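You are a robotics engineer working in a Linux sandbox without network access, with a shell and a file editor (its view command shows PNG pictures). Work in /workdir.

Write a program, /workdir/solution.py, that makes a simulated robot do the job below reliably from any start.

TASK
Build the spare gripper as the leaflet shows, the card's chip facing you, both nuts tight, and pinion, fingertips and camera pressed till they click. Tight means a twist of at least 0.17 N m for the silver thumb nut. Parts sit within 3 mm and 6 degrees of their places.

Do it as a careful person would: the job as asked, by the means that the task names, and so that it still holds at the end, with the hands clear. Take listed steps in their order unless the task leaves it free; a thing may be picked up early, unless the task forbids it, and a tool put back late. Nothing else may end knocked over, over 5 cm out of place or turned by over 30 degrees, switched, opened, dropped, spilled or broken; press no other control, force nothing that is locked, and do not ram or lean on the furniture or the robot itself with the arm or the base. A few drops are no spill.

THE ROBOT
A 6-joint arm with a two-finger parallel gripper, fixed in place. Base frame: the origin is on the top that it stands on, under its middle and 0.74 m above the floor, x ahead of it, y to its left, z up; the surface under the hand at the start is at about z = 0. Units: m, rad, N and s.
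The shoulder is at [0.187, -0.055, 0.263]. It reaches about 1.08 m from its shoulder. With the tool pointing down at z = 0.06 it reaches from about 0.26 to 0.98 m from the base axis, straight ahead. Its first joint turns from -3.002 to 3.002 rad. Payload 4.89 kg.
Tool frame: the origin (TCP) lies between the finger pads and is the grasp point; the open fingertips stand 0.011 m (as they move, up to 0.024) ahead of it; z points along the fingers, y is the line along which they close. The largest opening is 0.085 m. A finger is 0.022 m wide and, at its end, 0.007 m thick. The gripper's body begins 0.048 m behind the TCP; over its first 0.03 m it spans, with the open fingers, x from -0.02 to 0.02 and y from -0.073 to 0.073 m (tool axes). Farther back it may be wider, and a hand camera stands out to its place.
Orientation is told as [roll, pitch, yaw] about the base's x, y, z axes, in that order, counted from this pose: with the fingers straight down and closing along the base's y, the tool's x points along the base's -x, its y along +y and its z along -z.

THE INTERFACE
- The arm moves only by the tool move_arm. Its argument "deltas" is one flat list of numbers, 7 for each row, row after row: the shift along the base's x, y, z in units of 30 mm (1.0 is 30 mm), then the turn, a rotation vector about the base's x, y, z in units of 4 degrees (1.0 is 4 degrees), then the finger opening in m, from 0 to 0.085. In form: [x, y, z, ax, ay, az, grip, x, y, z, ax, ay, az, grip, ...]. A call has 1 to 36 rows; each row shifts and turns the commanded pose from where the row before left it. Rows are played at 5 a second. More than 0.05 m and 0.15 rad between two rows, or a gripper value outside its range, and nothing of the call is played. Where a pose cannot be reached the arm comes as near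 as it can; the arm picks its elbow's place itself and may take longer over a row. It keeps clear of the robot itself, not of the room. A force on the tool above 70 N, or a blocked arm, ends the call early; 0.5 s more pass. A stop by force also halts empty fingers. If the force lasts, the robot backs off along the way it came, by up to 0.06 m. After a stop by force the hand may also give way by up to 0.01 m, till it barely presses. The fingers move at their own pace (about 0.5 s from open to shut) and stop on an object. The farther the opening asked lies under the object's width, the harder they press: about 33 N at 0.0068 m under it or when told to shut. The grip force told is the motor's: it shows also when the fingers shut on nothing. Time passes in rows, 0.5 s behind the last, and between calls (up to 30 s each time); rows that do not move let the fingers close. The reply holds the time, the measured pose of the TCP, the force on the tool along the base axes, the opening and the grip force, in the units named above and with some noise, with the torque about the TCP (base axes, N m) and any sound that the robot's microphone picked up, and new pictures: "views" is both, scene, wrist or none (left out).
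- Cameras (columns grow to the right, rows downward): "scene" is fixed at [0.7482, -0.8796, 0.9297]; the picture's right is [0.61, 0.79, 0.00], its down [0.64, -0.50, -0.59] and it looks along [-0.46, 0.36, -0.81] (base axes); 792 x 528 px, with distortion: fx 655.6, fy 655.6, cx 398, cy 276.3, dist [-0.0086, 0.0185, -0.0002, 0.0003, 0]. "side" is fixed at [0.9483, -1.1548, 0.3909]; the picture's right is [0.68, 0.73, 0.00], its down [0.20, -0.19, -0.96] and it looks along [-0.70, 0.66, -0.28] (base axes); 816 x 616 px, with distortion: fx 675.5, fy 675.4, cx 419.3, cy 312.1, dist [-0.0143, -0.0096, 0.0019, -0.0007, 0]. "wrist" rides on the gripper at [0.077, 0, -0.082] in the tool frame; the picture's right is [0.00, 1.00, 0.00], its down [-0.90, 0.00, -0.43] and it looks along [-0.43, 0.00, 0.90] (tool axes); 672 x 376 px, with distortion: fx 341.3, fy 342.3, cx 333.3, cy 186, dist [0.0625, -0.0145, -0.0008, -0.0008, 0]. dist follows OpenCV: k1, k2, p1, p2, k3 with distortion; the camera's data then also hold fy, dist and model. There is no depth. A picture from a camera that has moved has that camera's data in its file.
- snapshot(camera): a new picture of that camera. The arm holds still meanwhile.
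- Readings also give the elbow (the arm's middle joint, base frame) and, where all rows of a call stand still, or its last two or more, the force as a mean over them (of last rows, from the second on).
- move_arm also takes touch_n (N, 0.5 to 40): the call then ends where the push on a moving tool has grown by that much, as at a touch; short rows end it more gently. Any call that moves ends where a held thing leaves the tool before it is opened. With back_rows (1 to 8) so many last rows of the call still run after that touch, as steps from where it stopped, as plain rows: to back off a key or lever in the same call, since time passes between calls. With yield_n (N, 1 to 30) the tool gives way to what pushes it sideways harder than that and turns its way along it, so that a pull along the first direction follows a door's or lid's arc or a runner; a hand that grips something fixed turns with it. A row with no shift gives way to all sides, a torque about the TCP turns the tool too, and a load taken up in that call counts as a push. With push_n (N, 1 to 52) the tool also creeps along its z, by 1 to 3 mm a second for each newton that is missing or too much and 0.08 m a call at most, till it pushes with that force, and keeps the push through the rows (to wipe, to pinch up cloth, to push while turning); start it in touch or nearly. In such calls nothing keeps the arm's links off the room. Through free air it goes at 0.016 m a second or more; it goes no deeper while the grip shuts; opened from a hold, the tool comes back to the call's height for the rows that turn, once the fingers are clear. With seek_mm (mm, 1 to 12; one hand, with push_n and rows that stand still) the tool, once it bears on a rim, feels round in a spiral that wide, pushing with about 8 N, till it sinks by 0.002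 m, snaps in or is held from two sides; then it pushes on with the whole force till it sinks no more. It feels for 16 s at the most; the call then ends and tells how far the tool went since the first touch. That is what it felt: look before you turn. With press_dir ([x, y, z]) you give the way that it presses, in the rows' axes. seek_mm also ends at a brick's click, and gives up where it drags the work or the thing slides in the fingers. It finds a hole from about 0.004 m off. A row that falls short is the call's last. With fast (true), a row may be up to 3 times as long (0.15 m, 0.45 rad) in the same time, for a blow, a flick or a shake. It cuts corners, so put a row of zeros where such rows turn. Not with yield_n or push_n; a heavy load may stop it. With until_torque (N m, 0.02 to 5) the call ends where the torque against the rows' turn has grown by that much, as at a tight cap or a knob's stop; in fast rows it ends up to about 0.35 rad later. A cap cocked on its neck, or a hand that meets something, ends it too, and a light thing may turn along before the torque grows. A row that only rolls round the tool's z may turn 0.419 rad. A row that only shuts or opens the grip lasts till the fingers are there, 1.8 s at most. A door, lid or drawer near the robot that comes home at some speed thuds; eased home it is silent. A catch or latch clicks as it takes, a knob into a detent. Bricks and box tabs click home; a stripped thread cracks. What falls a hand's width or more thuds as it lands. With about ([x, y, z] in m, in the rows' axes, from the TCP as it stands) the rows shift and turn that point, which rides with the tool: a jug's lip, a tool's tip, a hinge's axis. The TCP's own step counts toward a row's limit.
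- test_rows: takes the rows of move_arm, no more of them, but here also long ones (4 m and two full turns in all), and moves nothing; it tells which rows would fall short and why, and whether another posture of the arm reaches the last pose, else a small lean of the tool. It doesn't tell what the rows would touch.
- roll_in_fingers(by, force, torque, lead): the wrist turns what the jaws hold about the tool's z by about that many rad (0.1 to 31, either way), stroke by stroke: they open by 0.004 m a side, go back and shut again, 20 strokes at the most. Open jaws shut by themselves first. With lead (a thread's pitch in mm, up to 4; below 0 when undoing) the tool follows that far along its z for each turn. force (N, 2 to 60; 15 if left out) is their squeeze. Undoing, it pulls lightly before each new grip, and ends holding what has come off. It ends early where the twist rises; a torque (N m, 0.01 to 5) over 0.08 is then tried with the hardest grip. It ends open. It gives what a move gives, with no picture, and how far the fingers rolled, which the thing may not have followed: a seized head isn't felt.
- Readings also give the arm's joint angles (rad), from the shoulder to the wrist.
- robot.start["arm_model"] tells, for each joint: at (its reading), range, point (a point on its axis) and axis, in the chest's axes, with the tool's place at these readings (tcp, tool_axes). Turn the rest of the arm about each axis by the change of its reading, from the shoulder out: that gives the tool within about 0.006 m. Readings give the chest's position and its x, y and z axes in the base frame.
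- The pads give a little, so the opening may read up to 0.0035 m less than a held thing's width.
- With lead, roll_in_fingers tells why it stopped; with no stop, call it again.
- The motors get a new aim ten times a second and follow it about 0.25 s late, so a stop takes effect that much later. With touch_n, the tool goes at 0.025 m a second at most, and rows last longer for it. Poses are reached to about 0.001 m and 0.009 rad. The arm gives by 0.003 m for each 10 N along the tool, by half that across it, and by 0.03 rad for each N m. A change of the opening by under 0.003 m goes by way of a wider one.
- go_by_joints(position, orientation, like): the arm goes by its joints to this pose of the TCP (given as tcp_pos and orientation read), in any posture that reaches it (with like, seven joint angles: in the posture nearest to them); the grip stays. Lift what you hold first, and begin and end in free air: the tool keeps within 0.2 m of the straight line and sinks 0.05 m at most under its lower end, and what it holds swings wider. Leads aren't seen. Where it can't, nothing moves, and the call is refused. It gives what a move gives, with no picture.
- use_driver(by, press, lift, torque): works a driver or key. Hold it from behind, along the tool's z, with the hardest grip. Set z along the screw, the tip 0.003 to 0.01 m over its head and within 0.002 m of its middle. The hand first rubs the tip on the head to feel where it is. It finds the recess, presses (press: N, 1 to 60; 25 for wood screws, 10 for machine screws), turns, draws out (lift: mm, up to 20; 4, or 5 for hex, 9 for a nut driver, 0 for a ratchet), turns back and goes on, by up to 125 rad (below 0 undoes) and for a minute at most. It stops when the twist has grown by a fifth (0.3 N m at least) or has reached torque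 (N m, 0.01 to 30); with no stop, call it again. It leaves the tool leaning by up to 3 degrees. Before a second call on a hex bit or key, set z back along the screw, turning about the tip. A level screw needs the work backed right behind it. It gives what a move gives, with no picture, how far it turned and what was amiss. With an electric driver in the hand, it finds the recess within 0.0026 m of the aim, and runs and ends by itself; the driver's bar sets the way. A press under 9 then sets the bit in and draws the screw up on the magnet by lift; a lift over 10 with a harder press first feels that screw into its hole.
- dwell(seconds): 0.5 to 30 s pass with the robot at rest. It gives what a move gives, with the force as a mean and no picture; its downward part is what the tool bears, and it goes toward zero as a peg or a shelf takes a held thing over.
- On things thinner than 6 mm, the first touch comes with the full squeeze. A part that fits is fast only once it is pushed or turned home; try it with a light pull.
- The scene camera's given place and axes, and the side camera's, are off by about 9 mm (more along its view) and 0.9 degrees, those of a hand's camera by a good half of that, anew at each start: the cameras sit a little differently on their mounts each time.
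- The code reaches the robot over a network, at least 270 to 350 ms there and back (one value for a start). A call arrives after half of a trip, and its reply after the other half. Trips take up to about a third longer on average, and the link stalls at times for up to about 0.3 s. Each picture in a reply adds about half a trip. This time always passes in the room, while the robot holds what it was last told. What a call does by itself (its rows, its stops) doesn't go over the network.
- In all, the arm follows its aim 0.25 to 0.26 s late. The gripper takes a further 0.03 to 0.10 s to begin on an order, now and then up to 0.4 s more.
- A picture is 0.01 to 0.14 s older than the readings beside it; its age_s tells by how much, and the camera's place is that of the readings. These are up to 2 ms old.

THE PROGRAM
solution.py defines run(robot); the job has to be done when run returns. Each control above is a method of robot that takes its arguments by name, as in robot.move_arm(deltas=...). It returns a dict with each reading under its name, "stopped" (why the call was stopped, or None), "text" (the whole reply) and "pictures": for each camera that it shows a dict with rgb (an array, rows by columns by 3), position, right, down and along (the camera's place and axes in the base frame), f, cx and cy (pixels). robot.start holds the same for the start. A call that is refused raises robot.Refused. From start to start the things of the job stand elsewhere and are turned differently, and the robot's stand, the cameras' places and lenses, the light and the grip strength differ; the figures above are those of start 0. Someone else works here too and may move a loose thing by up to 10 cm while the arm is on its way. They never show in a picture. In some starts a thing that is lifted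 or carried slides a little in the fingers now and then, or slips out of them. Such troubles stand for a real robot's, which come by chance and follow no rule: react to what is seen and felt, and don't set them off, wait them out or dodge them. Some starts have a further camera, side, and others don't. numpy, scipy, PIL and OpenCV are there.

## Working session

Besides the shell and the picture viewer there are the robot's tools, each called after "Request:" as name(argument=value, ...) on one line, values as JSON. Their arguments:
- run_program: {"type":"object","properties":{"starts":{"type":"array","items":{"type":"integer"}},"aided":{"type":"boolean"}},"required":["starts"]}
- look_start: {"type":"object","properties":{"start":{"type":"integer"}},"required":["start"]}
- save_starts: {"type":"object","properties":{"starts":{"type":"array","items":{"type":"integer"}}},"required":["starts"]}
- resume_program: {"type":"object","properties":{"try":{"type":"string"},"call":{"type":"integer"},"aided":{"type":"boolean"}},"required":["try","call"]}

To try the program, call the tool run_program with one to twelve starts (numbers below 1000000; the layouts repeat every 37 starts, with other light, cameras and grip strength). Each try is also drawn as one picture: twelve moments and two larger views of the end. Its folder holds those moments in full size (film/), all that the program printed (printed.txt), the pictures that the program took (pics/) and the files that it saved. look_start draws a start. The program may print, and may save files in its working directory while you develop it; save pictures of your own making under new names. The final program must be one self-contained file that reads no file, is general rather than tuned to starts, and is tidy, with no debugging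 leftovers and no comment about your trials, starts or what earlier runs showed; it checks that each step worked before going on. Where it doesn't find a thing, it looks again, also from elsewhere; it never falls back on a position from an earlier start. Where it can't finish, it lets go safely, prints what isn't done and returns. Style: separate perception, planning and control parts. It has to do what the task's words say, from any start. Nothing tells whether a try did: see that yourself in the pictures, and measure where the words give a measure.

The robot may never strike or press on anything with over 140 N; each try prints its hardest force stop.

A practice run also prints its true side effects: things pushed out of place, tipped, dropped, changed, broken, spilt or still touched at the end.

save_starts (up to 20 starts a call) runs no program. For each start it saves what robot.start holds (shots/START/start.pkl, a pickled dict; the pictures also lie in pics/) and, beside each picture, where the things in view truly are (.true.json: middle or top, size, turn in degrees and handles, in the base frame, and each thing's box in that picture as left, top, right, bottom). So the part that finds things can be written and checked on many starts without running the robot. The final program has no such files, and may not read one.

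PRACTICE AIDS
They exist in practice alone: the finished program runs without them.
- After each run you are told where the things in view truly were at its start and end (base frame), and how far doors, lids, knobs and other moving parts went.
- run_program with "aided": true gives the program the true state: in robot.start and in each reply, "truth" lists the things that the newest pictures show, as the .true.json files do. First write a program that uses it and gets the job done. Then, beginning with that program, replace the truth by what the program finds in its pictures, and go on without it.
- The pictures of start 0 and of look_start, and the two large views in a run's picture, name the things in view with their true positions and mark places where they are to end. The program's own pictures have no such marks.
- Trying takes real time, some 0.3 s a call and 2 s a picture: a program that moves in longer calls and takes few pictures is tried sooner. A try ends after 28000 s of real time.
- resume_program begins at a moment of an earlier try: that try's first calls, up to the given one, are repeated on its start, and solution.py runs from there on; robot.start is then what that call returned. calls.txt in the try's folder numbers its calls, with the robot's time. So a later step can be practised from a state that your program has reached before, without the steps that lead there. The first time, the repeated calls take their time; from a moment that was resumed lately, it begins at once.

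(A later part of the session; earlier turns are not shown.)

```bash
cd /workdir && sed -n 470,1090p solution.py
```

```text
# Perception: things are found by their colours and edges, then fitted to the edges
# ======================================================================================

# The logarithms of red over green and of blue over green, counted from the bench's colour.
HUES = {"red": (1.16, -0.11), "orange": (0.75, -1.0), "brass": (0.3, -1.1), "wood": (0.3, -0.6),
        "green": (-0.65, -0.58), "teal": (-0.96, -0.03), "blue": (-0.38, 0.65)}
DIRECTIONS = 8
ACROSS = np.array([(0, 1), (-1, 0)])  # turns a direction in a picture by a right angle
BORDER = 200  # pixels round a chart, for the outlines that reach beyond the picture
MOST_POSES = 20_000_000  # that are weighed in one search for a thing that lies askew
FIXED = 1e-7

# How far a fit may shift a thing along its pivot's axes, and turn it about them.
ON_A_SURFACE = (0.02, 0.02, FIXED, FIXED, FIXED, 0.3)
ANYHOW = (0.01, 0.01, 0.01, 0.3, 0.3, 0.3)
IN_A_SLOT = (1 * MM, 1 * MM, FIXED, 0.1, 0.01, 0.03)
ON_ITS_SEAT = (0.3 * MM, 0.3 * MM, 2 * MM, 0.01, 0.01, 0.02)
ON_ITS_RUNNER = (0.3 * MM, 5 * MM, 0.1 * MM, 0.003, 0.003, 0.005)
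HELD_FAST = (0.3 * MM, 0.3 * MM, 0.3 * MM, 0.003, 0.003, 0.005)
BETWEEN_THE_PADS = (1 * MM, 0.3 * MM, 2 * MM, 0.005, 0.05, 0.005)
CAMERA_PLAY = (0.006, 0.006, 0.006, 0.01, 0.01, 0.01)


class View:
    """A picture, its camera, and what rides in front of that camera."""

    def __init__(self, picture, riders=(), correction=np.eye(4)):
        self.told = np.eye(4)
        axes = np.array([picture["right"], picture["down"], picture["along"]], float).T
        self.told[:3, :3] = Rotation.from_matrix(axes).as_matrix()
        self.told[:3, 3] = picture["position"]
        self.camera = self.told @ correction
        self.focal = np.array([picture["f"], picture.get("fy", picture["f"])], float)
        self.centre = np.array([picture["cx"], picture["cy"]], float)
        self.distortion = np.array(picture.get("dist", np.zeros(5)), float)
        self.image = cv2.GaussianBlur(np.asarray(picture["rgb"], np.float32), (0, 0), 0.6)
        self.size = np.array(self.image.shape[1::-1])
        self.riders = list(riders)
        self.masks = {}

    @property
    def eye(self):
        return self.camera[:3, 3]

    def pixels_of(self, points, camera=None):
        local = apply(inverse(self.camera if camera is None else camera), points)
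        depth = np.maximum(local[..., 2], 1e-3)
        x, y = local[..., 0] / depth, local[..., 1] / depth
        k1, k2, p1, p2, k3 = self.distortion
        square = np.minimum(x * x + y * y, 2.0)
        radial = 1 + square * (k1 + square * (k2 + square * k3))
        bent = [x * radial + 2 * p1 * x * y + p2 * (square + 2 * x * x),
                y * radial + 2 * p2 * x * y + p1 * (square + 2 * y * y)]
        return np.stack(bent, -1) * self.focal + self.centre

    def points_at(self, pixels, height):
        """Where the pixels' rays meet a level plane."""
        matrix = np.array([[self.focal[0], 0, self.centre[0]], [0, self.focal[1], self.centre[1]], [0, 0, 1]])
        flat = cv2.undistortPoints(np.array(pixels, float).reshape(-1, 1, 2), matrix, self.distortion)[:, 0]
        rays = np.c_[flat, np.ones(len(flat))] @ self.camera[:3, :3].T
        return self.eye + rays * ((height - self.eye[2]) / np.minimum(rays[:, 2], -0.05))[:, None]

    def holds(self, pixels, border=4):
        return ((pixels > border) & (pixels < self.size - 1 - border)).all(-1)

    def read(self, chart, pixels):
        spots = np.clip(np.rint(pixels).astype(int), 0, self.size - 1)
        return chart[spots[..., 1], spots[..., 0]]

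    def scale_at(self, point):
        """Pixels for each metre."""
        return self.focal[0] / max((point - self.eye) @ self.camera[:3, 2], 0.05)

    def silhouette(self, things):
        mask = np.zeros(self.image.shape[:2], np.uint8)
        for thing in things:
            for solid in thing.kind.shape.solids:
                corners = apply(thing.frame, solid.corners)
                corners = corners[(corners - self.eye) @ self.camera[:3, 2] > 0.02]
                if len(corners) > 2:
                    outline = cv2.convexHull(np.rint(self.pixels_of(corners)).astype(np.int32))
                    cv2.fillConvexPoly(mask, outline, 1)
        return mask > 0

    @cached_property
    def riders_rim(self):
        mask = self.silhouette(self.riders)
        return grown(mask, 2) & grown(~mask, 2)

    @cached_property
    def gradients(self):
        return np.stack([cv2.Sobel(self.image, -1, *order, scale=1 / 8) for order in ((1, 0), (0, 1))], -1)

    @cached_property
    def steepness(self):
        return np.sqrt((self.gradients ** 2).sum((2, 3)) / 3)

    @cached_property
    def grain(self):
        return max(0.7, float(np.percentile(self.steepness, 30)))

    @cached_property
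    def edge_charts(self):
        """For each direction, how much of an edge across that direction lies at or beside each pixel."""
        rise = self.steepness - 0.8 * cv2.GaussianBlur(self.steepness, (0, 0), 2.0) - self.grain
        strength = np.maximum(rise, 0) / (abs(rise) + self.grain)
        charts = []
        for angle in np.arange(DIRECTIONS) * np.pi / DIRECTIONS:
            across = self.gradients @ np.float32([np.cos(angle), np.sin(angle)])
            share = (across ** 2).mean(2) / (self.steepness ** 2 + 1e-6)
            charts.append(cv2.dilate(strength * share ** 4, np.ones((3, 3), np.uint8)))
        return np.stack(charts)

    def edginess(self, pixels, normals):
        """From 0 to 1: how much of an edge across each normal lies at or beside each pixel."""
        spots = np.clip(np.rint(pixels).astype(int), 0, self.size - 1)
        return self.edge_charts[direction_of(normals), spots[..., 1], spots[..., 0]]

    @cached_property
    def smooth(self):
        return cv2.blur(self.steepness, (7, 7)) < 2.5 * self.grain

    @cached_property
    def tints(self):
        """For each pixel: red over green, blue over green and brightness, counted from the bench's."""
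        plain = self.image[self.smooth]
        bench = np.median(plain[plain[:, 1] > 0.6 * np.percentile(plain[:, 1], 80)], axis=0)
        ratio = np.log((self.image + 3) / (bench + 3))
        return np.stack([ratio[..., 0] - ratio[..., 1], ratio[..., 2] - ratio[..., 1], ratio.mean(2)], -1)

    def coloured(self, colour):
        if colour not in self.masks:
            self.masks[colour] = self._coloured(colour)
        return self.masks[colour]

    def _coloured(self, colour):
        hue, brightness = self.tints[..., :2], self.tints[..., 2]
        if colour in HUES:
            a, b = np.array(HUES[colour]) / np.dot(HUES[colour], HUES[colour])
            along = hue @ (a, b)
            return (along > 0.45) & (abs(hue @ (-b, a)) < 0.35 * along)
        grey = norm(hue) < 0.3
        if colour == "paper":
            warmth = cv2.blur(hue[..., 0] - hue[..., 1], (3, 3))
            return grey & (((warmth > 0.07) & (brightness > -0.2)) | (brightness > 0.35))
        return grey & {"dark": brightness < -0.4, "silver": brightness > -1.3, "white": brightness > 0.0}[colour]

    @cached_property
    def bench(self):
        """The pixels within the outline of the bench's top."""
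        plain = self.smooth & (norm(self.tints[..., :2]) < 0.07) & (abs(self.tints[..., 2]) < 0.45)
        plain = cv2.morphologyEx(plain.astype(np.uint8), cv2.MORPH_OPEN, np.ones((9, 9), np.uint8))
        mask = np.zeros_like(plain)
        if plain.any():
            cv2.fillConvexPoly(mask, cv2.convexHull(cv2.findNonZero(plain)), 1)
        return mask > 0


def grown(mask, pixels):
    size = 2 * int(pixels) + 1
    return cv2.dilate(mask.astype(np.uint8), np.ones((size, size), np.uint8)) > 0


def padded(charts):
    return np.pad(charts, ((0, 0), (BORDER, BORDER), (BORDER, BORDER)))


def visible_edges(view, thing, others=()):
    """The thing's edges that the view should show: points in its frame, their pixels, and normals there."""
    shape = thing.kind.shape
    eye = apply(inverse(thing.frame), view.eye)
    points, tangents = shape.edges(eye)
    placed = apply(thing.frame, points)
    pixels = view.pixels_of(placed)
    along = view.pixels_of(apply(thing.frame, points + tangents * MM)) - pixels
    seen = view.holds(pixels) & (norm(along) > 0.25 * MM * view.scale_at(thing.middle))
    seen[seen] = ~shape.hides(points[seen], eye)
    sight = unit(thing.middle - view.eye)
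    for other in list(others) + view.riders if seen.any() else ():
        toward = other.middle - view.eye
        if norm(toward - toward @ sight * sight) < other.kind.shape.radius + shape.radius:
            local = inverse(other.frame)
            margin = 1.0 * MM if other in view.riders else -0.15 * MM
            seen[seen] = ~other.kind.shape.hides(apply(local, placed[seen]), apply(local, view.eye), margin)
    return points[seen], pixels[seen], unit(along[seen] @ ACROSS)


def nearest_edges(view, pixels, normals, reach):
    """How far along each normal the picture has its nearest clear edge, and how much that edge counts."""
    steps = np.arange(-reach - 1, reach + 1.01, 0.5)
    profiles = 0
    for aside in (-1, 0, 1):
        line = (pixels + aside * normals @ ACROSS)[:, None] + steps[:, None] * normals[:, None]
        profiles = profiles + cv2.remap(view.image, line.astype(np.float32), None, cv2.INTER_CUBIC,
                                        borderMode=cv2.BORDER_REPLICATE) / 3
    slopes = norm(profiles[:, 2:] - profiles[:, :-2]) / np.sqrt(3)
    before, here, after, steps = slopes[:, :-2], slopes[:, 1:-1], slopes[:, 2:], steps[2:-2]
    peaks = (here >= before) & (here > after) & (here > max(2.0, 1.5 * view.grain))
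    merits = peaks * np.sqrt(here) * np.exp(-0.5 * (steps / (0.6 * reach)) ** 2)
    best = np.arange(len(pixels)), merits.argmax(1)
    bend = np.minimum(before[best] - 2 * here[best] + after[best], -1e-6)
    offsets = steps[best[1]] + 0.5 * np.clip(0.5 * (before[best] - after[best]) / bend, -0.5, 0.5)
    return offsets, peaks[best] * here[best] / (here[best] + 5)


def common_shift(view, pixels, normals, reach):
    """Like nearest_edges, for edges that may all be far off by the same shift."""
    steps = np.arange(-reach, reach + 1)
    shifts = np.stack(np.meshgrid(steps, steps), -1).reshape(-1, 2)
    few = slice(None, None, 1 + len(pixels) // 250)
    marks = view.edginess(pixels[few] + shifts[:, None], normals[few]).mean(1)
    best = shifts[np.argmax(marks * (1 - 0.15 * norm(shifts) / reach))]
    return normals @ best, np.ones(len(pixels))


def edge_equations(view, thing, others, pivot, reach):
    """How far the thing's edges lie from the picture's, and how that goes with its pose and the camera's."""
    points, pixels, normals = visible_edges(view, thing, others)
    if len(points) < 8:
        return np.zeros((0, 12)), np.zeros(0), np.zeros(0)
    offsets, weights = (nearest_edges if reach < 10 else common_shift)(view, pixels, normals, reach)
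    placed = apply(thing.frame, points)
    changes = [pose(change[:3], change[3:]) for change in np.eye(6) * 1e-5]
    moved = [view.pixels_of(apply(pivot @ change @ inverse(pivot), placed)) for change in changes]
    moved += [view.pixels_of(placed, view.camera @ change) for change in changes]
    return ((np.array(moved) - pixels) * normals).sum(2).T / 1e-5, offsets, weights


def fit(thing, views, others=(), freedom=ON_A_SURFACE, pivot=None, reaches=(4, 3, 2, 1.5), camera_freedom=None):
    """The thing moved onto the views' edges, as far as it is free to shift and turn along the pivot's axes.

    With camera_freedom, the place of the views' camera on its mount is corrected as well.
    """
    stiffness = (0.4 / np.r_[freedom, camera_freedom or (FIXED,) * 6]) ** 2
    pivot = pose(thing.middle) if pivot is None else pivot
    others = thing.apart_from(others)
    total = np.zeros(12)
    for reach in reaches if views else ():
        equations = [edge_equations(view, thing, others, pivot, reach) for view in views]
        slopes, offsets, weights = map(np.concatenate, zip(*equations))
        step = np.zeros(12)
        for spread in reach * np.array([1, 0.5, 0.3, 0.2, 0.2, 0.2]):
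            trust = weights ** 2 / (1 + ((offsets - slopes @ step) / spread) ** 2)
            step = np.linalg.solve(slopes.T @ (slopes * trust[:, None]) + np.diag(stiffness),
                                   slopes.T @ (trust * offsets) - stiffness * total)
        total += step
        moved = pivot @ pose(step[:3], step[3:6])
        thing, pivot = thing.at(moved @ inverse(pivot) @ thing.frame), moved
        for view in views if camera_freedom else ():
            view.camera = view.camera @ pose(step[6:9], step[9:])
    return thing


def colour_share(view, kind, pixels, normals):
    """The share of these edge pixels beside which the view has the kind's colour."""
    beside = pixels + np.array([-2, 0, 2])[:, None, None] * normals
    return view.read(view.coloured(kind.colour), beside).any(0).sum() / max(1, len(pixels))


def edge_matches(view, thing, pixels, normals):
    """From 0 to 1 for each of these pixels of the thing's edges: how well the view bears out that edge."""
    offsets, weights = nearest_edges(view, pixels, normals, 3.0)
    near = np.exp(-0.5 * (offsets / max(0.8, 0.45 * MM * view.scale_at(thing.middle))) ** 2)
    return near * (view.edginess(pixels, normals) > 0.1) * (weights > 0)


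def edge_marks(view, thing, others):
    """From 0 to 1 for each edge point that the view should show: how well it bears out that edge and the colour."""
    points, pixels, normals = visible_edges(view, thing, thing.apart_from(others))
    if len(points) < min(30, 0.15 * len(thing.kind.shape.edge_points)):
        return np.zeros(0)
    colour = min(1.0, colour_share(view, thing.kind, pixels, normals) / thing.kind.tinted)
    return colour * edge_matches(view, thing, pixels, normals)


def support(thing, views, others=(), unseen=0.0):
    """The mean mark of the thing's edges, or the given value if the views can't show it."""
    marks = np.concatenate([edge_marks(view, thing, others) for view in views] + [[]])
    return float(marks.mean()) if len(marks) else unseen


def likeliest(guesses, views, others=()):
    """Of several poses of one thing, the one that accounts for the most edges and claims the fewest in vain."""
    return max(guesses, key=lambda guess: sum((edge_marks(view, guess, others) - 0.4).sum() for view in views))


def refit(part, views, others):
    """A loose part, fitted as freely as it can move where it is: flat on the bench, or leaning in a slot."""
    if part.kind not in SLOTS or not part.is_upright:
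        return fit(part, views, others)
    frames = [part.frame @ pose(turn=(lean * DEG, 0, 0)) for lean in (0, -5, 5)]
    return likeliest([fit(part.at(frame), views, others, IN_A_SLOT, frame) for frame in frames], views, others)


def direction_of(vectors):
    """The number of the edge chart for edges across these directions in a picture."""
    return np.rint(np.arctan2(vectors[..., 1], vectors[..., 0]) * DIRECTIONS / np.pi).astype(int) % DIRECTIONS
< truncated lines 298-357 >
... all(norm(spot - other) > 8 * MM * scale or abs(wrap(yaw - other_yaw, period or 1)) > 0.5
               for other, other_yaw in chosen):
            chosen.append((spot, yaw))
    return [Thing(kind, upright(*view.points_at(spot, anchor[2])[0], yaw) @ centred) for spot, yaw in chosen]


def overlap(first, second):
    """Whether two things would take up the same room."""
    distance = norm(first.middle - second.middle)
    if not 7 * MM < distance < first.kind.shape.radius + second.kind.shape.radius:
        return distance <= 7 * MM
    for one, other in ((first, second), (second, first)):
        shape = one.kind.shape
        probes = np.vstack([shape.edge_points] + [solid.corners.mean(0) for solid in shape.solids])
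        if other.distance(apply(one.frame, probes)).min() < -2 * MM:
            return True
    return False


def detect(kind, views, known, zone, count=1, rests=(np.eye(4),), least=0.5):
    """Up to so many things of a kind that lie flat on the bench, clear of the known ones; the surest first."""
    rated = []
    for view in views:
        free = view.bench & ~view.silhouette(view.riders + known)
        for guess in (guess for rest in rests for guess in suggestions(view, kind, rest, zone, free, 2 * count + 2)):
            if any(norm(guess.middle - thing.middle) < 3 * MM and norm(turn_between(guess.frame, thing.frame)) < 0.2
                   for _, thing in rated):
                continue
            thing = fit(guess, [view], known, reaches=(4, 2))
            if support(thing, [view], known) > 0.7 * least:
                thing = fit(thing, views, known, reaches=(3, 2, 1.5))
                rated.append((support(thing, views, known), thing))
    left = [thing for mark, thing in sorted(rated, key=lambda entry: -entry[0])
            if mark > least and not any(overlap(thing, other) for other in known if other.kind is not LEAFLET)]
    found = []
    while left and len(found) < count:
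        found.append(likeliest([thing for thing in left if overlap(thing, left[0])], views, known))
        left = [thing for thing in left[1:] if not overlap(thing, found[-1])]
    return found


def stray_charts(view, kind, known, blur):
    """The view's edge charts, blurred, without what the known things or a texture account for."""
    explained = np.zeros(view.edge_charts.shape, bool)
    for thing in known:
        _, pixels, normals = visible_edges(view, thing, known)
        columns, rows = np.rint(pixels).astype(int).T
        explained[(direction_of(normals) + np.array([[-1], [0], [1]])) % DIRECTIONS, rows, columns] = True
    weights = np.float32(0.3 + 0.7 * grown(view.coloured(kind.colour), 2)) * ~grown(view.silhouette(view.riders), 3)
    charts = np.stack([cv2.GaussianBlur(chart ** 2 * weights * ~grown(mask, 3), (0, 0), blur)
                       for chart, mask in zip(view.edge_charts, explained)])
    charts = np.maximum(0, charts - np.median(charts, axis=0))
    return charts / (charts + np.float32(0.3 / blur))


def perches(shape, known, zone, pitch):
    """The points of a grid at which the shape's centre can be when it rests on the bench or the known things."""
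    across = np.arange(-zone.radius, zone.radius, pitch)
    columns = zone.middle[:2] + np.array(list(itertools.product(across, across)))
    columns, depth, found = columns[zone.holds(columns)], -shape.distance(shape.centre[None])[0], []
    for level in np.arange(0, 0.13, pitch):
        points, room = np.c_[columns, np.full(len(columns), level)], np.full(len(columns), level)
        for thing in known:
            near = norm(points - thing.middle) < thing.kind.shape.radius + shape.radius
            room[near] = np.minimum(room[near], thing.distance(points[near]))
        found.append(points[(room > depth - pitch) & (room < 0.8 * shape.radius)])
    return np.vstack(found)


def marks_of_turns(view, charts, kind, centres):
    """How well a view's padded charts match the kind, for each of these neighbouring centres and each of its turns."""
    middle, strides = centres.mean(0), np.array([1, charts.shape[2]])
    towards = np.rint(5 * unit(view.eye - middle) @ kind.turns).astype(int)
    points = np.array([np.resize(sketch(kind.shape, tuple(toward)).swapaxes(0, 1), (48, 2, 3)) for toward in towards])
    turned = (points - kind.shape.centre) @ kind.turns.swapaxes(1, 2)[:, None]
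    pixels, further = np.moveaxis(view.pixels_of(turned + middle) - view.pixels_of(middle), 2, 0)
    offsets = np.clip(np.rint(pixels).astype(int), -BORDER, BORDER) @ strides
    offsets += direction_of((further - pixels) @ ACROSS) * charts[0].size
    spots = (np.clip(np.rint(view.pixels_of(centres)).astype(int), 0, view.size - 1) + BORDER) @ strides
    return np.sqrt(sum(charts.take(spots[:, None] + column) for column in offsets.T))


def askew_suggestions(kind, views, known, zone, count):
    """Poses, turned anyhow, at which the views together have stray edges like the kind's."""
    shape = kind.shape
    pitch = np.clip(0.1 * shape.radius, 2 * MM, 4 * MM)
    centres = perches(shape, known, zone, pitch)
    scale = np.mean([view.scale_at(centres.mean(0)) for view in views])
    charts, density = [], 0
    for view in views:
        chart, pixels = stray_charts(view, kind, known, 0.7 * pitch * scale), view.pixels_of(centres)
        around = cv2.GaussianBlur(chart.sum(0), (0, 0), 0.5 * shape.radius * scale)
        density = density + np.sqrt(view.read(around, pixels) * view.holds(pixels))
        charts.append(padded(chart))
    centres = centres[np.argsort(-density)[:MOST_POSES // len(kind.turns)]]
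    tiles, found = np.floor(centres / 0.04) @ (1, 100, 10000), []
    for spots in (centres[tiles == tile] for tile in np.unique(tiles)):
        marks = sum(marks_of_turns(view, chart, kind, spots) for view, chart in zip(views, charts))
        found += [(marks[i, j], spots[i], kind.turns[j])
                  for i, j in zip(*np.unravel_index(np.argsort(-marks, None)[:400], marks.shape))]
    probes, chosen = shape.corners * ((1, 1, 1) if kind.period else (0, 0, 1)), []
    for _, centre, turn in sorted(found, key=lambda entry: -entry[0]):
        thing = Thing(kind, pose(centre - turn @ shape.centre))
        thing.frame[:3, :3] = turn
        if thing.corners[:, 2].min() > -2 * pitch and all(
                norm(apply(thing.frame - other.frame, probes)).max() > 3 * pitch for other in chosen):
            chosen.append(thing)
        if len(chosen) == count:
            break
    return chosen


def detect_askew(kind, views, known, zone, count=1):
    """Up to so many things of a kind, turned anyhow, on or against the known ones; the surest first."""
    left, found = [], []
    for guess in askew_suggestions(kind, views, known, zone, 50) if len(views) > 1 else ():
        thing = fit(guess, views, known, ANYHOW, reaches=(8, 6, 4, 4, 3, 3, 2, 1.5))
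        points = apply(thing.frame, kind.shape.sparse_points)
        gap = min([points[:, 2].min()] + [other.distance(points).min() for other in known])
        is_seen = sum(support(thing, [view], known) > 0.3 for view in views) > 1
        if -7 * MM < gap < 4 * MM and is_seen and support(thing, views, known) > 0.45:
            left.append(thing)
    while left and len(found) < count:
        found.append(likeliest(left, views, known))
        left = [thing for thing in left if not overlap(thing, found[-1])]
    return found


def find_leaflet(views, housing):
    """A list of the leaflet, found by the line along which a large pale sheet meets the bench; or of none."""
    rim = []
    for view in views:
        paper = view.coloured("paper").astype(np.uint8)
        for outline in cv2.findContours(paper, cv2.RETR_EXTERNAL, cv2.CHAIN_APPROX_NONE)[0]:
            pixels = outline[:, 0][view.holds(outline[:, 0])]
            if cv2.contourArea(cv2.convexHull(outline)) > 8000 and len(pixels):
                rim.append(view.points_at(pixels[::2], 0.0)[:, :2])
    if not rim:
        return []
    rim = np.vstack(rim) - housing.frame[:2, 3]
    best = (0, None)
    for yaw in yaw_of(housing.frame) + np.arange(-60, 60, 0.5) * DEG:
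        ahead, along = (rim @ upright(0, 0, 0, yaw)[:2, :2]).T
        counts, bounds = np.histogram(ahead, np.arange(-0.6, -0.05, 2 * MM))
        counts = counts[1:] + counts[:-1]
        front = np.flatnonzero(counts > 0.6 * counts.max())[-1:]
        if len(front) and counts[front[0]] > best[0]:
            edge = bounds[front[0] + 1]
            ends = np.percentile(along[abs(ahead - edge) < 2 * MM], (1, 99))
            best = (counts[front[0]], upright(*housing.frame[:3, 3], yaw) @ pose((edge, ends.mean(), 0)))
    return [fit(Thing(LEAFLET, best[1]), views, reaches=(6, 4, 3))] if best[0] > 60 else []


def filled_holder(holder, views, known):
    """The holder, the right way round, with the card and the bracket that stand in it."""
    ways = []
    for yaw in (0, np.pi):
        turned = fit(holder.at(holder.frame @ upright(0, 0, 0, yaw)), views, known)
        ways.append([turned] + [refit(in_slot(turned, kind), views, known + [turned]) for kind in SLOTS])
    return max(ways, key=lambda way: sum(support(thing, views, known + way) for thing in way))


def greenness(view, card, level, others):
    """How green the view shows the card's middle at a level (mm) over its foot; nan if it is hidden there."""
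    grid = itertools.product((-4, -2, 0, 2, 4), (0,), (level - 2.5, level, level + 2.5))
    points = apply(card.frame, np.array(list(grid)) * MM)
    pixels = view.pixels_of(points)
    seen = view.holds(pixels)
    for other in card.apart_from(others) + view.riders:
        local = inverse(other.frame)
        seen &= ~other.kind.shape.hides(apply(local, points), apply(local, view.eye), MM)
    return -np.median(view.read(view.tints, pixels[seen])[:, 0]) if seen.sum() > 4 else np.nan


def chip_is_opposite(card, views, others=()):
    """Whether the views show that the card's chip is on the other side than its pose has it."""
    votes = 0.0
    for view in views:
        middle, top = (greenness(view, card, level, others) for level in (23, 38))
        frontal = unit(apply(inverse(card.frame), view.eye) - CARD.shape.middle)[1]
        if np.isfinite(middle + top) and abs(frontal) > 0.3:
            votes += frontal if middle < 0.5 * top else -frontal
    return votes > 0


def righted(part, views, others):
    """A fallen part, with the end for its foot that the views bear out; the card's foot has the contacts."""
    over = part.at(part.frame @ pose((0, 0, part.kind.shape.high[2]), (0, np.pi, 0)))
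    if part.kind is TIP:
        return likeliest([fit(way, views, others, reaches=(2,)) for way in (part, over)], views, others)
    if part.kind is not CARD:
        return part
    if np.nansum([greenness(view, part, 5, others) - greenness(view, over, 5, others) for view in views]) > 0:
        part = over
    return part.at(part.frame @ upright(0, 0, 0, np.pi)) if chip_is_opposite(part, views, others) else part


def find_on_seat(goal, depth, views, others):
    """A part on its pin or in its socket, however far down it has gone."""
    guesses = [goal.at(raised(goal.frame, lift)) for lift in np.arange(0, depth + 4 * MM, 4 * MM)]
    return likeliest([fit(guess, views, others, ON_ITS_SEAT) for guess in guesses], views, others)


def slid_guesses(part, views, pivot, count):
    """The slides and swings about the pivot, in the plane of the pads, at which most views have the part's edges."""
    view = views[0]
    toward = np.rint(5 * unit(view.eye - part.middle) @ part.frame[:3, :3]).astype(int)
    points = apply(inverse(pivot) @ part.frame, sketch(part.kind.shape, tuple(toward)))
    slides = np.array(list(itertools.product(np.arange(-8, 8.1, 0.8), (0,), np.arange(-6, 18.1, 1.0)))) * MM
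    swings = np.arange(-20, 21, 2) * DEG
    marks = []
    for swing in swings:
        swung = apply(pose(turn=(0, swing, 0)), points)
        pixels, further = view.pixels_of(apply(pivot, swung[:, None] + slides[:, None]))
        edginess = np.median([other.edginess(pixels, (further - pixels) @ ACROSS) for other in views], axis=0)
        likelihoods = 1 - 0.004 * abs(swing) / DEG - 0.005 * norm(slides) / MM
        marks.append((edginess * ~view.read(view.riders_rim, pixels)).mean(1) * likelihoods)
    chosen = []
    for index in np.argsort(-np.ravel(marks))[:400]:
        moved = pose(slides[index % len(slides)], (0, swings[index // len(slides)], 0))
        if all(norm(apply(moved - other, points[0])).max() > 3 * MM for other in chosen):
            chosen.append(moved)
    return [pivot @ moved for moved in chosen[:count]]


def evidence_for(part, views):
    """The length of a held part's edges that most views bear out, the length they should show, and the colour share.

    Edges in line count once, and those along the jaws' outline not at all.
    """
    view = views[0]
    _, pixels, normals = visible_edges(view, part)
    own = ~view.read(view.riders_rim, pixels)
    if not own.any():
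        return 0.0, 1.0, 0.0
    pixels, normals, step = pixels[own], normals[own], part.kind.shape.spacing * view.scale_at(part.middle)
    lengths = 1 / np.maximum(0, 1 - cdist(pixels, pixels) / step).sum(1)
    matches = np.median([edge_matches(other, part, pixels, normals) for other in views], axis=0)
    colour = np.mean([colour_share(other, part.kind, pixels, normals) for other in views])
    return matches @ lengths, lengths.sum(), colour


def find_slid(part, views, pivot):
    """A held part, if it has clearly slid or swung about the pivot between the pads. Else None.

    All is in the tool's frame, where the part stands still from view to view while its background shifts.
    """
    guesses = [fit(part, views, (), HELD_FAST, pivot, (2, 1.5))]
    guesses += [fit(part.at(moved @ inverse(pivot) @ part.frame), views, (), BETWEEN_THE_PADS, moved, (3, 2, 1.5))
                for moved in [pivot] + slid_guesses(part, views, pivot, 6)]
    borne_out, shown, colours = np.transpose([evidence_for(guess, views) for guess in guesses])
    sight = unit(part.middle - views[0].eye)
    doubts = np.array([0.01 * abs((guess.middle - part.middle) @ sight) / MM
                       + 0.006 * norm(turn_between(part.frame, guess.frame)) / DEG for guess in guesses])
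    merits = (borne_out - 0.4 * shown) / shown[0] - doubts - (colours < colours[0] - 0.25)
    best = np.argmax(merits)
    aside = norm(np.cross(unit(part.corners - views[0].eye), guesses[best].corners - part.corners)).max()
    is_clear = merits[best] > merits[0] + 0.08 and borne_out[best] > max(0.4 * shown[best], 1.1 * borne_out[0])
    return guesses[best] if is_clear and aside > 2 * MM else None


# ======================================================================================
# Planning: the leaflet's steps, and what is known of the bench
# ======================================================================================
```

```bash
cd /workdir && sed -n 1090,1500p solution.py
```

```text
@dataclass(eq=False)
class Step:
    name: str
    kind: Kind
    place: tuple  # x, y, z (mm) and yaw (degrees) in the housing's frame
    depth: float  # how far (mm) the part goes down its pin or into its socket
    fixing: str = "sits"
    reach: float = 1.0  # how near (mm) to the part's foot the fingertips may go there
    side: str = None  # the rack that the part slides with
    base: str = None  # the step whose part carries this one, and would come out with it if it jammed


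STEPS = [
    Step("motor", MOTOR, (0, 0, 34, 0), 10, reach=11),
    Step("pinion", PINION, (0, 0, 63.5, 0), 7.5, "clicks", base="motor"),
    Step("left spacer", SPACER, (0, -30, 62, 0), 31),
    Step("right spacer", SPACER, (0, 30, 62, 0), 31),
    Step("back roller", ROLLER, (-32, -35, 62, 0), 10),
    Step("front roller", ROLLER, (32, 35, 62, 0), 10),
    Step("left end stop", STOP, (0, -87, 62, 0), 10),
    Step("right end stop", STOP, (0, 87, 62, 0), 10),
    Step("left rack", RACK, (5.5, -9.7, 62, 90), 12, side="left"),
    Step("right rack", RACK, (-5.5, 9.7, 62, -90), 12, side="right"),
    Step("cover", COVER, (0, 0, 74, 90), 19),
    Step("left nut", NUT, (0, -30, 82, 0), 11, "screws", reach=4),
    Step("right nut", NUT, (0, 30, 82, 0), 11, "screws", reach=4),
    Step("bracket", BRACKET, (56.2, 0, 34, 90), 18),
    Step("card", CARD, (-54, 0, 34, 90), 15, reach=18),
    Step("left finger", FINGER, (0, -61.6, 77, 90), 16, side="left"),
    Step("right finger", FINGER, (0, 61.6, 77, -90), 16, side="right"),
    Step("left fingertip", TIP, (0, -54.65, 136, 90), 14, "clicks", side="left", base="left finger"),
    Step("right fingertip", TIP, (0, 54.65, 136, 90), 14, "clicks", side="right", base="right finger"),
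    Step("camera", CAMERA, (56.2, 0, 97, 90), 10, "clicks", base="bracket"),
]
THREAD_LENGTH = 6 * MM  # a nut that is set on its stud stands this far above its seat
THREAD_PITCH_MM = 1.0
NUT_TORQUE = 0.25


@dataclass
class World:
    housing: Thing = None
    done: list = field(default_factory=list)  # the names of the finished steps
    slides: dict = field(default_factory=lambda: {"left": 0.0, "right": 0.0})  # each rack's way from its place
    loose: list = field(default_factory=list)
    leaflets: list = field(default_factory=list)

    def goal(self, step):
        """The step's part in its place, with its rack as it stands now."""
        x, y, z = np.array(step.place[:3]) * MM
        local = upright(x, y + self.slides.get(step.side, 0.0), z, step.place[3] * DEG)
        return Thing(step.kind, self.housing.frame @ local)

    def mounted(self, side=None):
        return [self.goal(step) for step in STEPS if step.name in self.done and side in (None, step.side)]

    @property
    def scenery(self):
        return [Thing(BASE_PLATE, np.eye(4))] + self.leaflets

    @property
    def things(self):
        return ([self.housing] if self.housing else []) + self.mounted() + self.loose + self.scenery

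    @property
    def ceiling(self):
        """A level well over all that stands on the bench, the leaflet aside."""
        tops = [thing.corners[:, 2].max() for thing in self.mounted() + self.loose]
        return 0.02 + max([HOUSING.shape.high[2]] + tops)

    def free_spot(self):
        """The roomiest place on the bench in front of the housing."""
        grid = itertools.product(np.arange(0.0, 0.17, 0.02), np.arange(-0.24, 0.25, 0.02), (0.01,))
        spots = apply(self.housing.frame, list(grid))
        room = np.min([thing.distance(spots) for thing in self.things], axis=0)
        return spots[np.argmax(np.minimum(room, 0.09) - 0.1 * abs(norm(spots[:, :2]) - 0.62)), :2]


# ======================================================================================
# Planning: poses that keep hand and arm clear
# ======================================================================================

HEADROOM = 0.012  # how far the hand and its load keep from what they pass
CARRY_LEVEL = 0.035  # parts are carried low, so that they don't fall far if they slip


class ArmModel:
    """The arm's joints, from the model that the robot gives."""

    GIRTHS = (0.095, 0.07, 0.06)  # the room that the forearm and the two wrist links need round their middle lines
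    REARMOST = -0.105  # the least x of those lines: the robot stands with its back to a wall

    def __init__(self, start):
        model = start["arm_model"]
        real = [i for i, axis in enumerate(model["axis"]) if any(axis)]
        self.rest = np.array(model["at"])[real]
        self.limits = np.array(model["range"])[real] + (0.1, -0.1)
        self.limits[2, 0] += 0.11  # the elbow stays bent
        self.points = np.array(model["point"])[real] + start["chest position"]
        self.axes = unit(np.array(model["axis"])[real])
        self.tool = pose(np.add(model["tcp"], start["chest position"]))
        self.tool[:3, :3] = Rotation.from_matrix(np.array(model["tool_axes"]).T).as_matrix()

    def joints_at(self, angles):
        """Points on the joints' axes, those axes, and the tool's pose."""
        moved, points, axes = np.eye(4), [], []
        for point, axis, change in zip(self.points, self.axes, angles - self.rest):
            points.append(apply(moved, point))
            axes.append(moved[:3, :3] @ axis)
            turn = pose(turn=axis * change)
            moved = moved @ shifted(turn, point - apply(turn, point))
        return np.array(points), np.array(axes), moved @ self.tool

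    def angles_for(self, tool):
        """The joint angles for a tool pose, in the posture of the start and whatever their limits; or None."""
        bearings = [np.arctan2(*(frame[:2, 3] - self.points[0, :2])[::-1]) for frame in (self.tool, tool)]
        angles = self.rest.copy()
        angles[0] += wrap(bearings[1] - bearings[0])
        angles[-1] += wrap(bearings[1] - bearings[0] - yaw_of(tool) + yaw_of(self.tool))
        for _ in range(20):
            points, axes, reached = self.joints_at(angles)
            error = np.r_[tool[:3, 3] - reached[:3, 3], turn_between(reached, tool)]
            if norm(error) < 1e-3:
                return np.r_[angles[:-1], wrap(angles[-1])]
            step = np.linalg.lstsq(np.c_[np.cross(axes, reached[:3, 3] - points), axes].T, error, rcond=None)[0]
            angles += step / max(1.0, abs(step).max() / 0.4)
        return None

    def solve(self, tool, things=()):
        """The joint angles for a tool pose. None if it is out of reach, or the arm would be too near the things."""
        angles = self.angles_for(tool)
        if angles is None or ((angles < self.limits[:, 0]) | (angles > self.limits[:, 1])).any():
            return None
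        joints = self.joints_at(angles)[0][2:]
        spine = np.vstack([np.linspace(start, end, 20) for start, end in zip(joints, joints[1:])])
        girths = np.repeat(self.GIRTHS, 20)
        for thing in things:
            shape = thing.kind.shape
            if norm(spine - thing.middle).min() < shape.radius + girths.max():
                gaps = cdist(spine, apply(thing.frame, shape.surface_points)).min(1) - girths
                if gaps.min() < 0 or thing.distance(spine).min() < girths.min():
                    return None
        return angles if spine[:, 2].min() > girths.min() and spine[:, 0].min() > self.REARMOST else None

    def spin(self, start, end):
        """The turn about the vertical that takes the hand from one pose to another within the wrist's range."""
        direct = wrap(yaw_of(end) - yaw_of(start))
        before, after = self.angles_for(start), self.angles_for(end)
        if before is None or after is None or abs(direct) + norm(end[:2, 3] - start[:2, 3]) < 0.05:
            return direct
        change = after - before
        return direct + 2 * np.pi * round((change[0] - change[-1] - direct) / (2 * np.pi))


def hand_at(tool, opening):
    return [Thing(jaws_at(round(opening / MM)), tool), Thing(PALM, tool)]


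def lowest(things):
    return min(thing.corners[:, 2].min() for thing in things)


def room_between(movers, things, enough):
    """The smallest gap between two groups of things, as far as it is under what is enough."""
    least = enough
    for pair in itertools.product(movers, things):
        if norm(pair[0].middle - pair[1].middle) > pair[0].kind.shape.radius + pair[1].kind.shape.radius + least:
            continue
        for one, other in (pair, pair[::-1]):
            shape = other.kind.shape
            points = apply(inverse(other.frame) @ one.frame, one.kind.shape.surface_points)
            near = ((points > shape.low - least) & (points < shape.high + least)).all(1)
            if near.any():
                least = min(least, float(shape.distance(points[near]).min()))
    return least


def lift_over(movers, things, margin):
    """How far one group of things must rise till nothing of another is over it, or within the margin of it."""
    lift = 0.0
    for mover, thing in itertools.product(movers, things):
        if norm((mover.middle - thing.middle)[:2]) < mover.kind.shape.radius + thing.kind.shape.radius + margin:
            for one, other, up in ((mover, thing, 1), (thing, mover, -1)):
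                points = apply(inverse(other.frame) @ one.frame, one.kind.shape.sparse_points)
                lift = max(lift, other.kind.shape.way_out(points, up * other.frame[2, :3], margin))
    return lift


def overhead(tool, movers, level, things=()):
    """The pose above the tool's at which the movers that ride with it are over a level, and well over the things."""
    return raised(tool, max(level - lowest(movers), lift_over(movers, things, HEADROOM)))


def blend(start, end, share, spin=0.0):
    """A pose on the straight way between two, turning by spin about the vertical."""
    rest = turn_between(start, upright(0, 0, 0, -spin) @ end)
    frame = upright(0, 0, 0, share * spin) @ pose(turn=share * rest) @ start
    frame[:3, 3] = start[:3, 3] + share * (end[:3, 3] - start[:3, 3])
    return frame


def course(stops, longest, softly=True):
    """The poses of a move through the stops, with short steps at its ends."""
    marks = np.cumsum([0] + [max(norm(end[:3, 3] - start[:3, 3]), 0.3 * norm(turn_between(start, end)), 1e-7)
                             for start, end in zip(stops, stops[1:])])
    poses, done = [], 0.0
    while done < marks[-1]:
        done += min(longest, 0.35 * done + 1.5 * MM, 0.5 * (marks[-1] - done) + (0.4 if softly else 4) * MM)
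        place = np.interp(done, marks, np.arange(len(marks)))
        leg = min(int(place), len(stops) - 2)
        poses.append(blend(stops[leg], stops[leg + 1], place - leg))
    return poses


def crossing(model, world, start, end, above):
    """The poses by which the hand goes from over one pose to over another. above(tool) tells how high it must be."""
    spin = model.spin(start, end)
    turn = abs(spin) + norm(turn_between(start, upright(0, 0, 0, -spin) @ end))
    shares = np.linspace(0, 1, 2 + int((norm(end[:2, 3] - start[:2, 3]) + 0.1 * turn) / HEADROOM))
    tools = [above(shifted(tool, (0, 0, -tool[2, 3]))) for share in shares for tool in [blend(start, end, share, spin)]]
    for i, tool in enumerate(tools):
        higher = (raised(tool, lift) for lift in np.arange(0, 0.2, 0.02))
        tools[i] = next((other for other in higher if model.solve(other, world.scenery) is not None), tool)
    needed = np.array([tool[2, 3] for tool in tools])
    needed[[0, -1]] = np.maximum(needed[[0, -1]], (start[2, 3], end[2, 3]))
    heights = (needed - 1.5 * HEADROOM * abs(np.subtract.outer(range(len(tools)), range(len(tools))))).max(1)
    heights = np.minimum(np.maximum.accumulate(heights), np.maximum.accumulate(heights[::-1])[::-1])
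    return [raised(tool, height - tool[2, 3]) for tool, height in zip(tools, heights)]


def viewpoints(model, mount, target, distance, angles, things):
    """Free tool poses, with the given yaws and leans, at which the wrist camera looks at a point."""
    for yaw, lean in angles:
        tool = tool_pose((0, 0, 0), yaw, lean)
        for further in (0.0, 0.04, 0.08):
            placed = shifted(tool, target - apply(tool @ mount, (0, 0, distance + further)))
            hand = hand_at(placed, WIDE_OPEN)
            if lowest(hand) > 0.03 and room_between(hand, things, 0.02) > 0.015:
                if model.solve(placed, things) is not None:
                    yield placed
                    break


# ======================================================================================
# Planning: grips, and ways to take a part from where it lies to where it should be
# ======================================================================================

WIDE_OPEN = 0.085
PAD_HALF_WIDTH = 11 * MM
PAD_ENGAGED = 19 * MM  # no more of the pads' length is used
MOST_LEAN = 61 * DEG
SET_DOWN_DROP = 6 * MM  # a part that is turned over may be let go this far above the bench
DRAG = 0.04  # how far a part that can't be gripped is drawn along the bench
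PUT_GAP = 2.5 * MM  # how far each finger opens to let go


@dataclass
class Standard:
    """What is asked of a grip, and how closely it is looked for."""
    hold: float  # how far within the pads' rims the part must be
    gaps: tuple  # how far each open finger may stand from the part
    shortfalls: tuple  # how much (mm) less deep than possible the fingers may go
    choices: int  # how many grips from each direction are weighed


FIRM = Standard(3 * MM, (6 * MM, 3.5 * MM), (0, 3.5, 8), 10)
BARE = replace(FIRM, hold=0.7 * MM)
CRAMPED = Standard(1.2 * MM, (4 * MM, 2 * MM), tuple(np.arange(0, 17, 1.5)), 60)


@dataclass(eq=False)
class Grip:
    kind: Kind
    width: float
    tool: np.ndarray  # in the part's frame
    contact: np.ndarray  # the middle of what the pads touch, in the part's frame
    merit: float = 0.0

    def part_at(self, tool):
        return Thing(self.kind, tool @ inverse(self.tool))

    def pivot_at(self, tool):
        """The contact, with the tool's axes."""
        return tool @ pose(apply(inverse(self.tool), self.contact))

    def as_seen(self, tool, part):
        """The grip with the part seen so: the pads leave it free only to slide and swing in their plane."""
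        planned, seen = inverse(self.tool), inverse(tool) @ part.frame
        frame = pose(turn=turn_between(planned, seen) * (0, 1, 0)) @ planned
        frame = shifted(frame, (apply(seen, self.contact) - apply(frame, self.contact)) * (1, 0, 1))
        return replace(self, tool=inverse(frame))

    def turned_round(self):
        half = upright(0, 0, 0, np.pi)
        return replace(self, tool=half @ self.tool, contact=apply(half, self.contact))


@dataclass(eq=False)
class Pinch:
    """Two opposite sides of a part that the pads can hold (in mm and degrees)."""
    kind: Kind
    width: float
    breadth: float  # 0 for a round side
    heights: tuple
    yaw: float = 0  # the pads close along the part's y, turned by this
    middle: tuple = (0, 0)
    on_a_shoulder: bool = False  # the part is wider below these sides
    merit: float = 0.0
    roll: float = 0  # the sides are then turned by this about their middle

    @cached_property
    def axes(self):
        return upright(0, 0, 0, self.yaw * DEG) @ pose(turn=(self.roll * DEG, 0, 0))

    @cached_property
    def patch(self):
        """Points midway between the two sides."""
        across = np.linspace(-0.5, 0.5, 1 + 2 * round(self.breadth / 2)) * self.breadth
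        grid = itertools.product(across, (0,), np.linspace(-0.5, 0.5, 24) * np.ptp(self.heights))
        return (apply(self.axes, list(grid)) + (*self.middle, np.mean(self.heights))) * MM

    def attitudes(self):
        """The tool's axes, in the part's frame, for pads that come from all round."""
        flips = (0, 180) if self.kind.period > np.pi or self.roll else (0,)
        leans = range(-70, 71, 10) if self.on_a_shoulder else range(-180, 180, 10)
        return [self.axes @ tool_pose((0, 0, 0), flip * DEG, lean * DEG) for flip in flips for lean in leans]

    def grips(self, attitude, floors, standard):
        """Grips with these axes whose fingertips stay above the floors (planes in the part's frame)."""
        axes, middle, width = attitude[:3, :3], self.patch.mean(0), self.width * MM
        across, _, along = ((self.patch - middle) @ axes).T
        floors = np.array(floors + [(0, 0, 1, -(self.heights[0] + 1) * MM)] * self.on_a_shoulder)
        rim = np.array(list(itertools.product((-PAD_HALF_WIDTH, PAD_HALF_WIDTH), (-1, 1), (0,))))
        rim[:, 1] *= width / 2 + 10 * MM
        for aside in np.array([0, -3, 3, -6, 6, -10, 10, -15, 15]) * MM:
            inside = PAD_HALF_WIDTH - abs(across - aside)
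            if inside.max() < standard.hold:
                continue
            heights = (middle + (rim + (aside, 0, 0)) @ axes.T) @ floors[:, :3].T + floors[:, 3]
            deepest = min(along[inside > 0].min() + PAD_ENGAGED, (heights / -(floors[:, :3] @ axes[:, 2])).min())
            for tip in deepest - np.array(standard.shortfalls) * MM:
                holds = np.minimum(inside, tip - along)
                if holds.max() >= standard.hold:
                    tool = shifted(attitude, middle + axes @ (aside, 0, tip - fingertip_lead(width)))
                    merit = self.merit + (holds.max() - 0.3 * abs(aside) - 0.4 * (deepest - tip)) / (10 * MM)
                    yield Grip(self.kind, width, tool, self.patch[holds > 0].mean(0), merit)


def endwise(kind, height, length, span, middle=(0, 0)):
    """A pinch on the foot and the top of a part that has fallen over."""
    return Pinch(kind, height, length, ((height - span) / 2, (height + span) / 2), 0, middle, merit=-1.0, roll=90)


PINCHES = [
    Pinch(MOTOR, 24.6, 0, (0, 27.5)),
    Pinch(PINION, 23.9, 0, (0, 8.9)),
    Pinch(SPACER, 13.7, 0, (0, 11.4)),
    Pinch(ROLLER, 15.6, 0, (0, 8.3)),
    Pinch(STOP, 13.85, 0, (0, 13.2)),
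    Pinch(RACK, 11.6, 11.3, (14.6, 30.6), 90, (-56.9, 5.5), on_a_shoulder=True),
    Pinch(RACK, 34.4, 19.85, (0, 14.6), 0, (-57, -0.2), merit=-0.4),
    Pinch(RACK, 9.65, 30, (0, 9.6), 0, (-8, -12.6), merit=-0.6),
    Pinch(COVER, 55.7, 60, (0, 7.7)),
    Pinch(NUT, 23.9, 0, (6.6, 16.8)),
    Pinch(BRACKET, 17, 27.5, (59.2, 63.4)),
    Pinch(BRACKET, 27.5, 17, (59.2, 63.4), 90, merit=-0.3),
    Pinch(BRACKET, 7.8, 19.7, (25, 58), merit=-1.2),
    Pinch(BRACKET, 19.7, 7.8, (25, 58), 90, merit=-1.2),
    Pinch(CARD, 35.8, 1.6, (0, 45.7), 90),
    Pinch(FINGER, 19.5, 16, (35, 59.35), 0, (5, 0)),
    Pinch(FINGER, 7.6, 13.4, (59.35, 72.6), 90, (6.95, 0), on_a_shoulder=True, merit=-0.1),
    Pinch(TIP, 15.7, 21.9, (0, 23.15), 90),
    Pinch(TIP, 21.9, 15.7, (0, 23.15), merit=-0.1),
    Pinch(CAMERA, 23.4, 40.3, (0, 27)),
    Pinch(CAMERA, 41.6, 23.4, (10.6, 27), 90, merit=-0.3),
    Pinch(FINGER, 19.9, 19.5, (0, 17), 90, (-5, 0), merit=-1.0),
    Pinch(RACK, 19.85, 24, (0, 14.6), 90, (-57, 5), merit=-1.0),
    endwise(MOTOR, 36.3, 3, 3),
    endwise(PINION, 8.9, 16, 16),
    endwise(SPACER, 11.4, 10, 10),
    endwise(ROLLER, 8.3, 11, 11),
    endwise(STOP, 13.2, 10, 10),
    endwise(RACK, 9.6, 50, 9.65, (-15, -12.6)),
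    endwise(NUT, 16.8, 10, 10),
    endwise(BRACKET, 72.6, 15.4, 7.8),
    endwise(CARD, 45.7, 30, 1.6),
    endwise(TIP, 23.15, 15.7, 21.9),
    endwise(CAMERA, 29, 31.8, 12),
]


def symmetries(kind, round_step=15 * DEG):
    """The turns that leave a thing as it was."""
    turns = [upright(0, 0, 0, yaw) for yaw in np.arange(0, 2 * np.pi - 0.01, kind.period or round_step)]
    over = pose((0, 0, kind.shape.high[2]), (np.pi, 0, 0))
    return turns + [turn @ over for turn in turns if kind.reversible]


@dataclass(eq=False)
class Site:
    """Where a part lies or is to be put: the poses that count as the same, and how low the fingertips may go."""
    part: Thing
    frames: np.ndarray
    floor: float
    step: Step = None  # the step whose place this is

    def frames_for(self, attitude):
        """The poses at which a tool with these axes in the part's frame comes from above and closes level."""
        tools = self.frames @ attitude
        rolls = np.where(-tools[:, 2, 2] > np.cos(MOST_LEAN), abs(tools[:, 2, 1]), 1.0)
```

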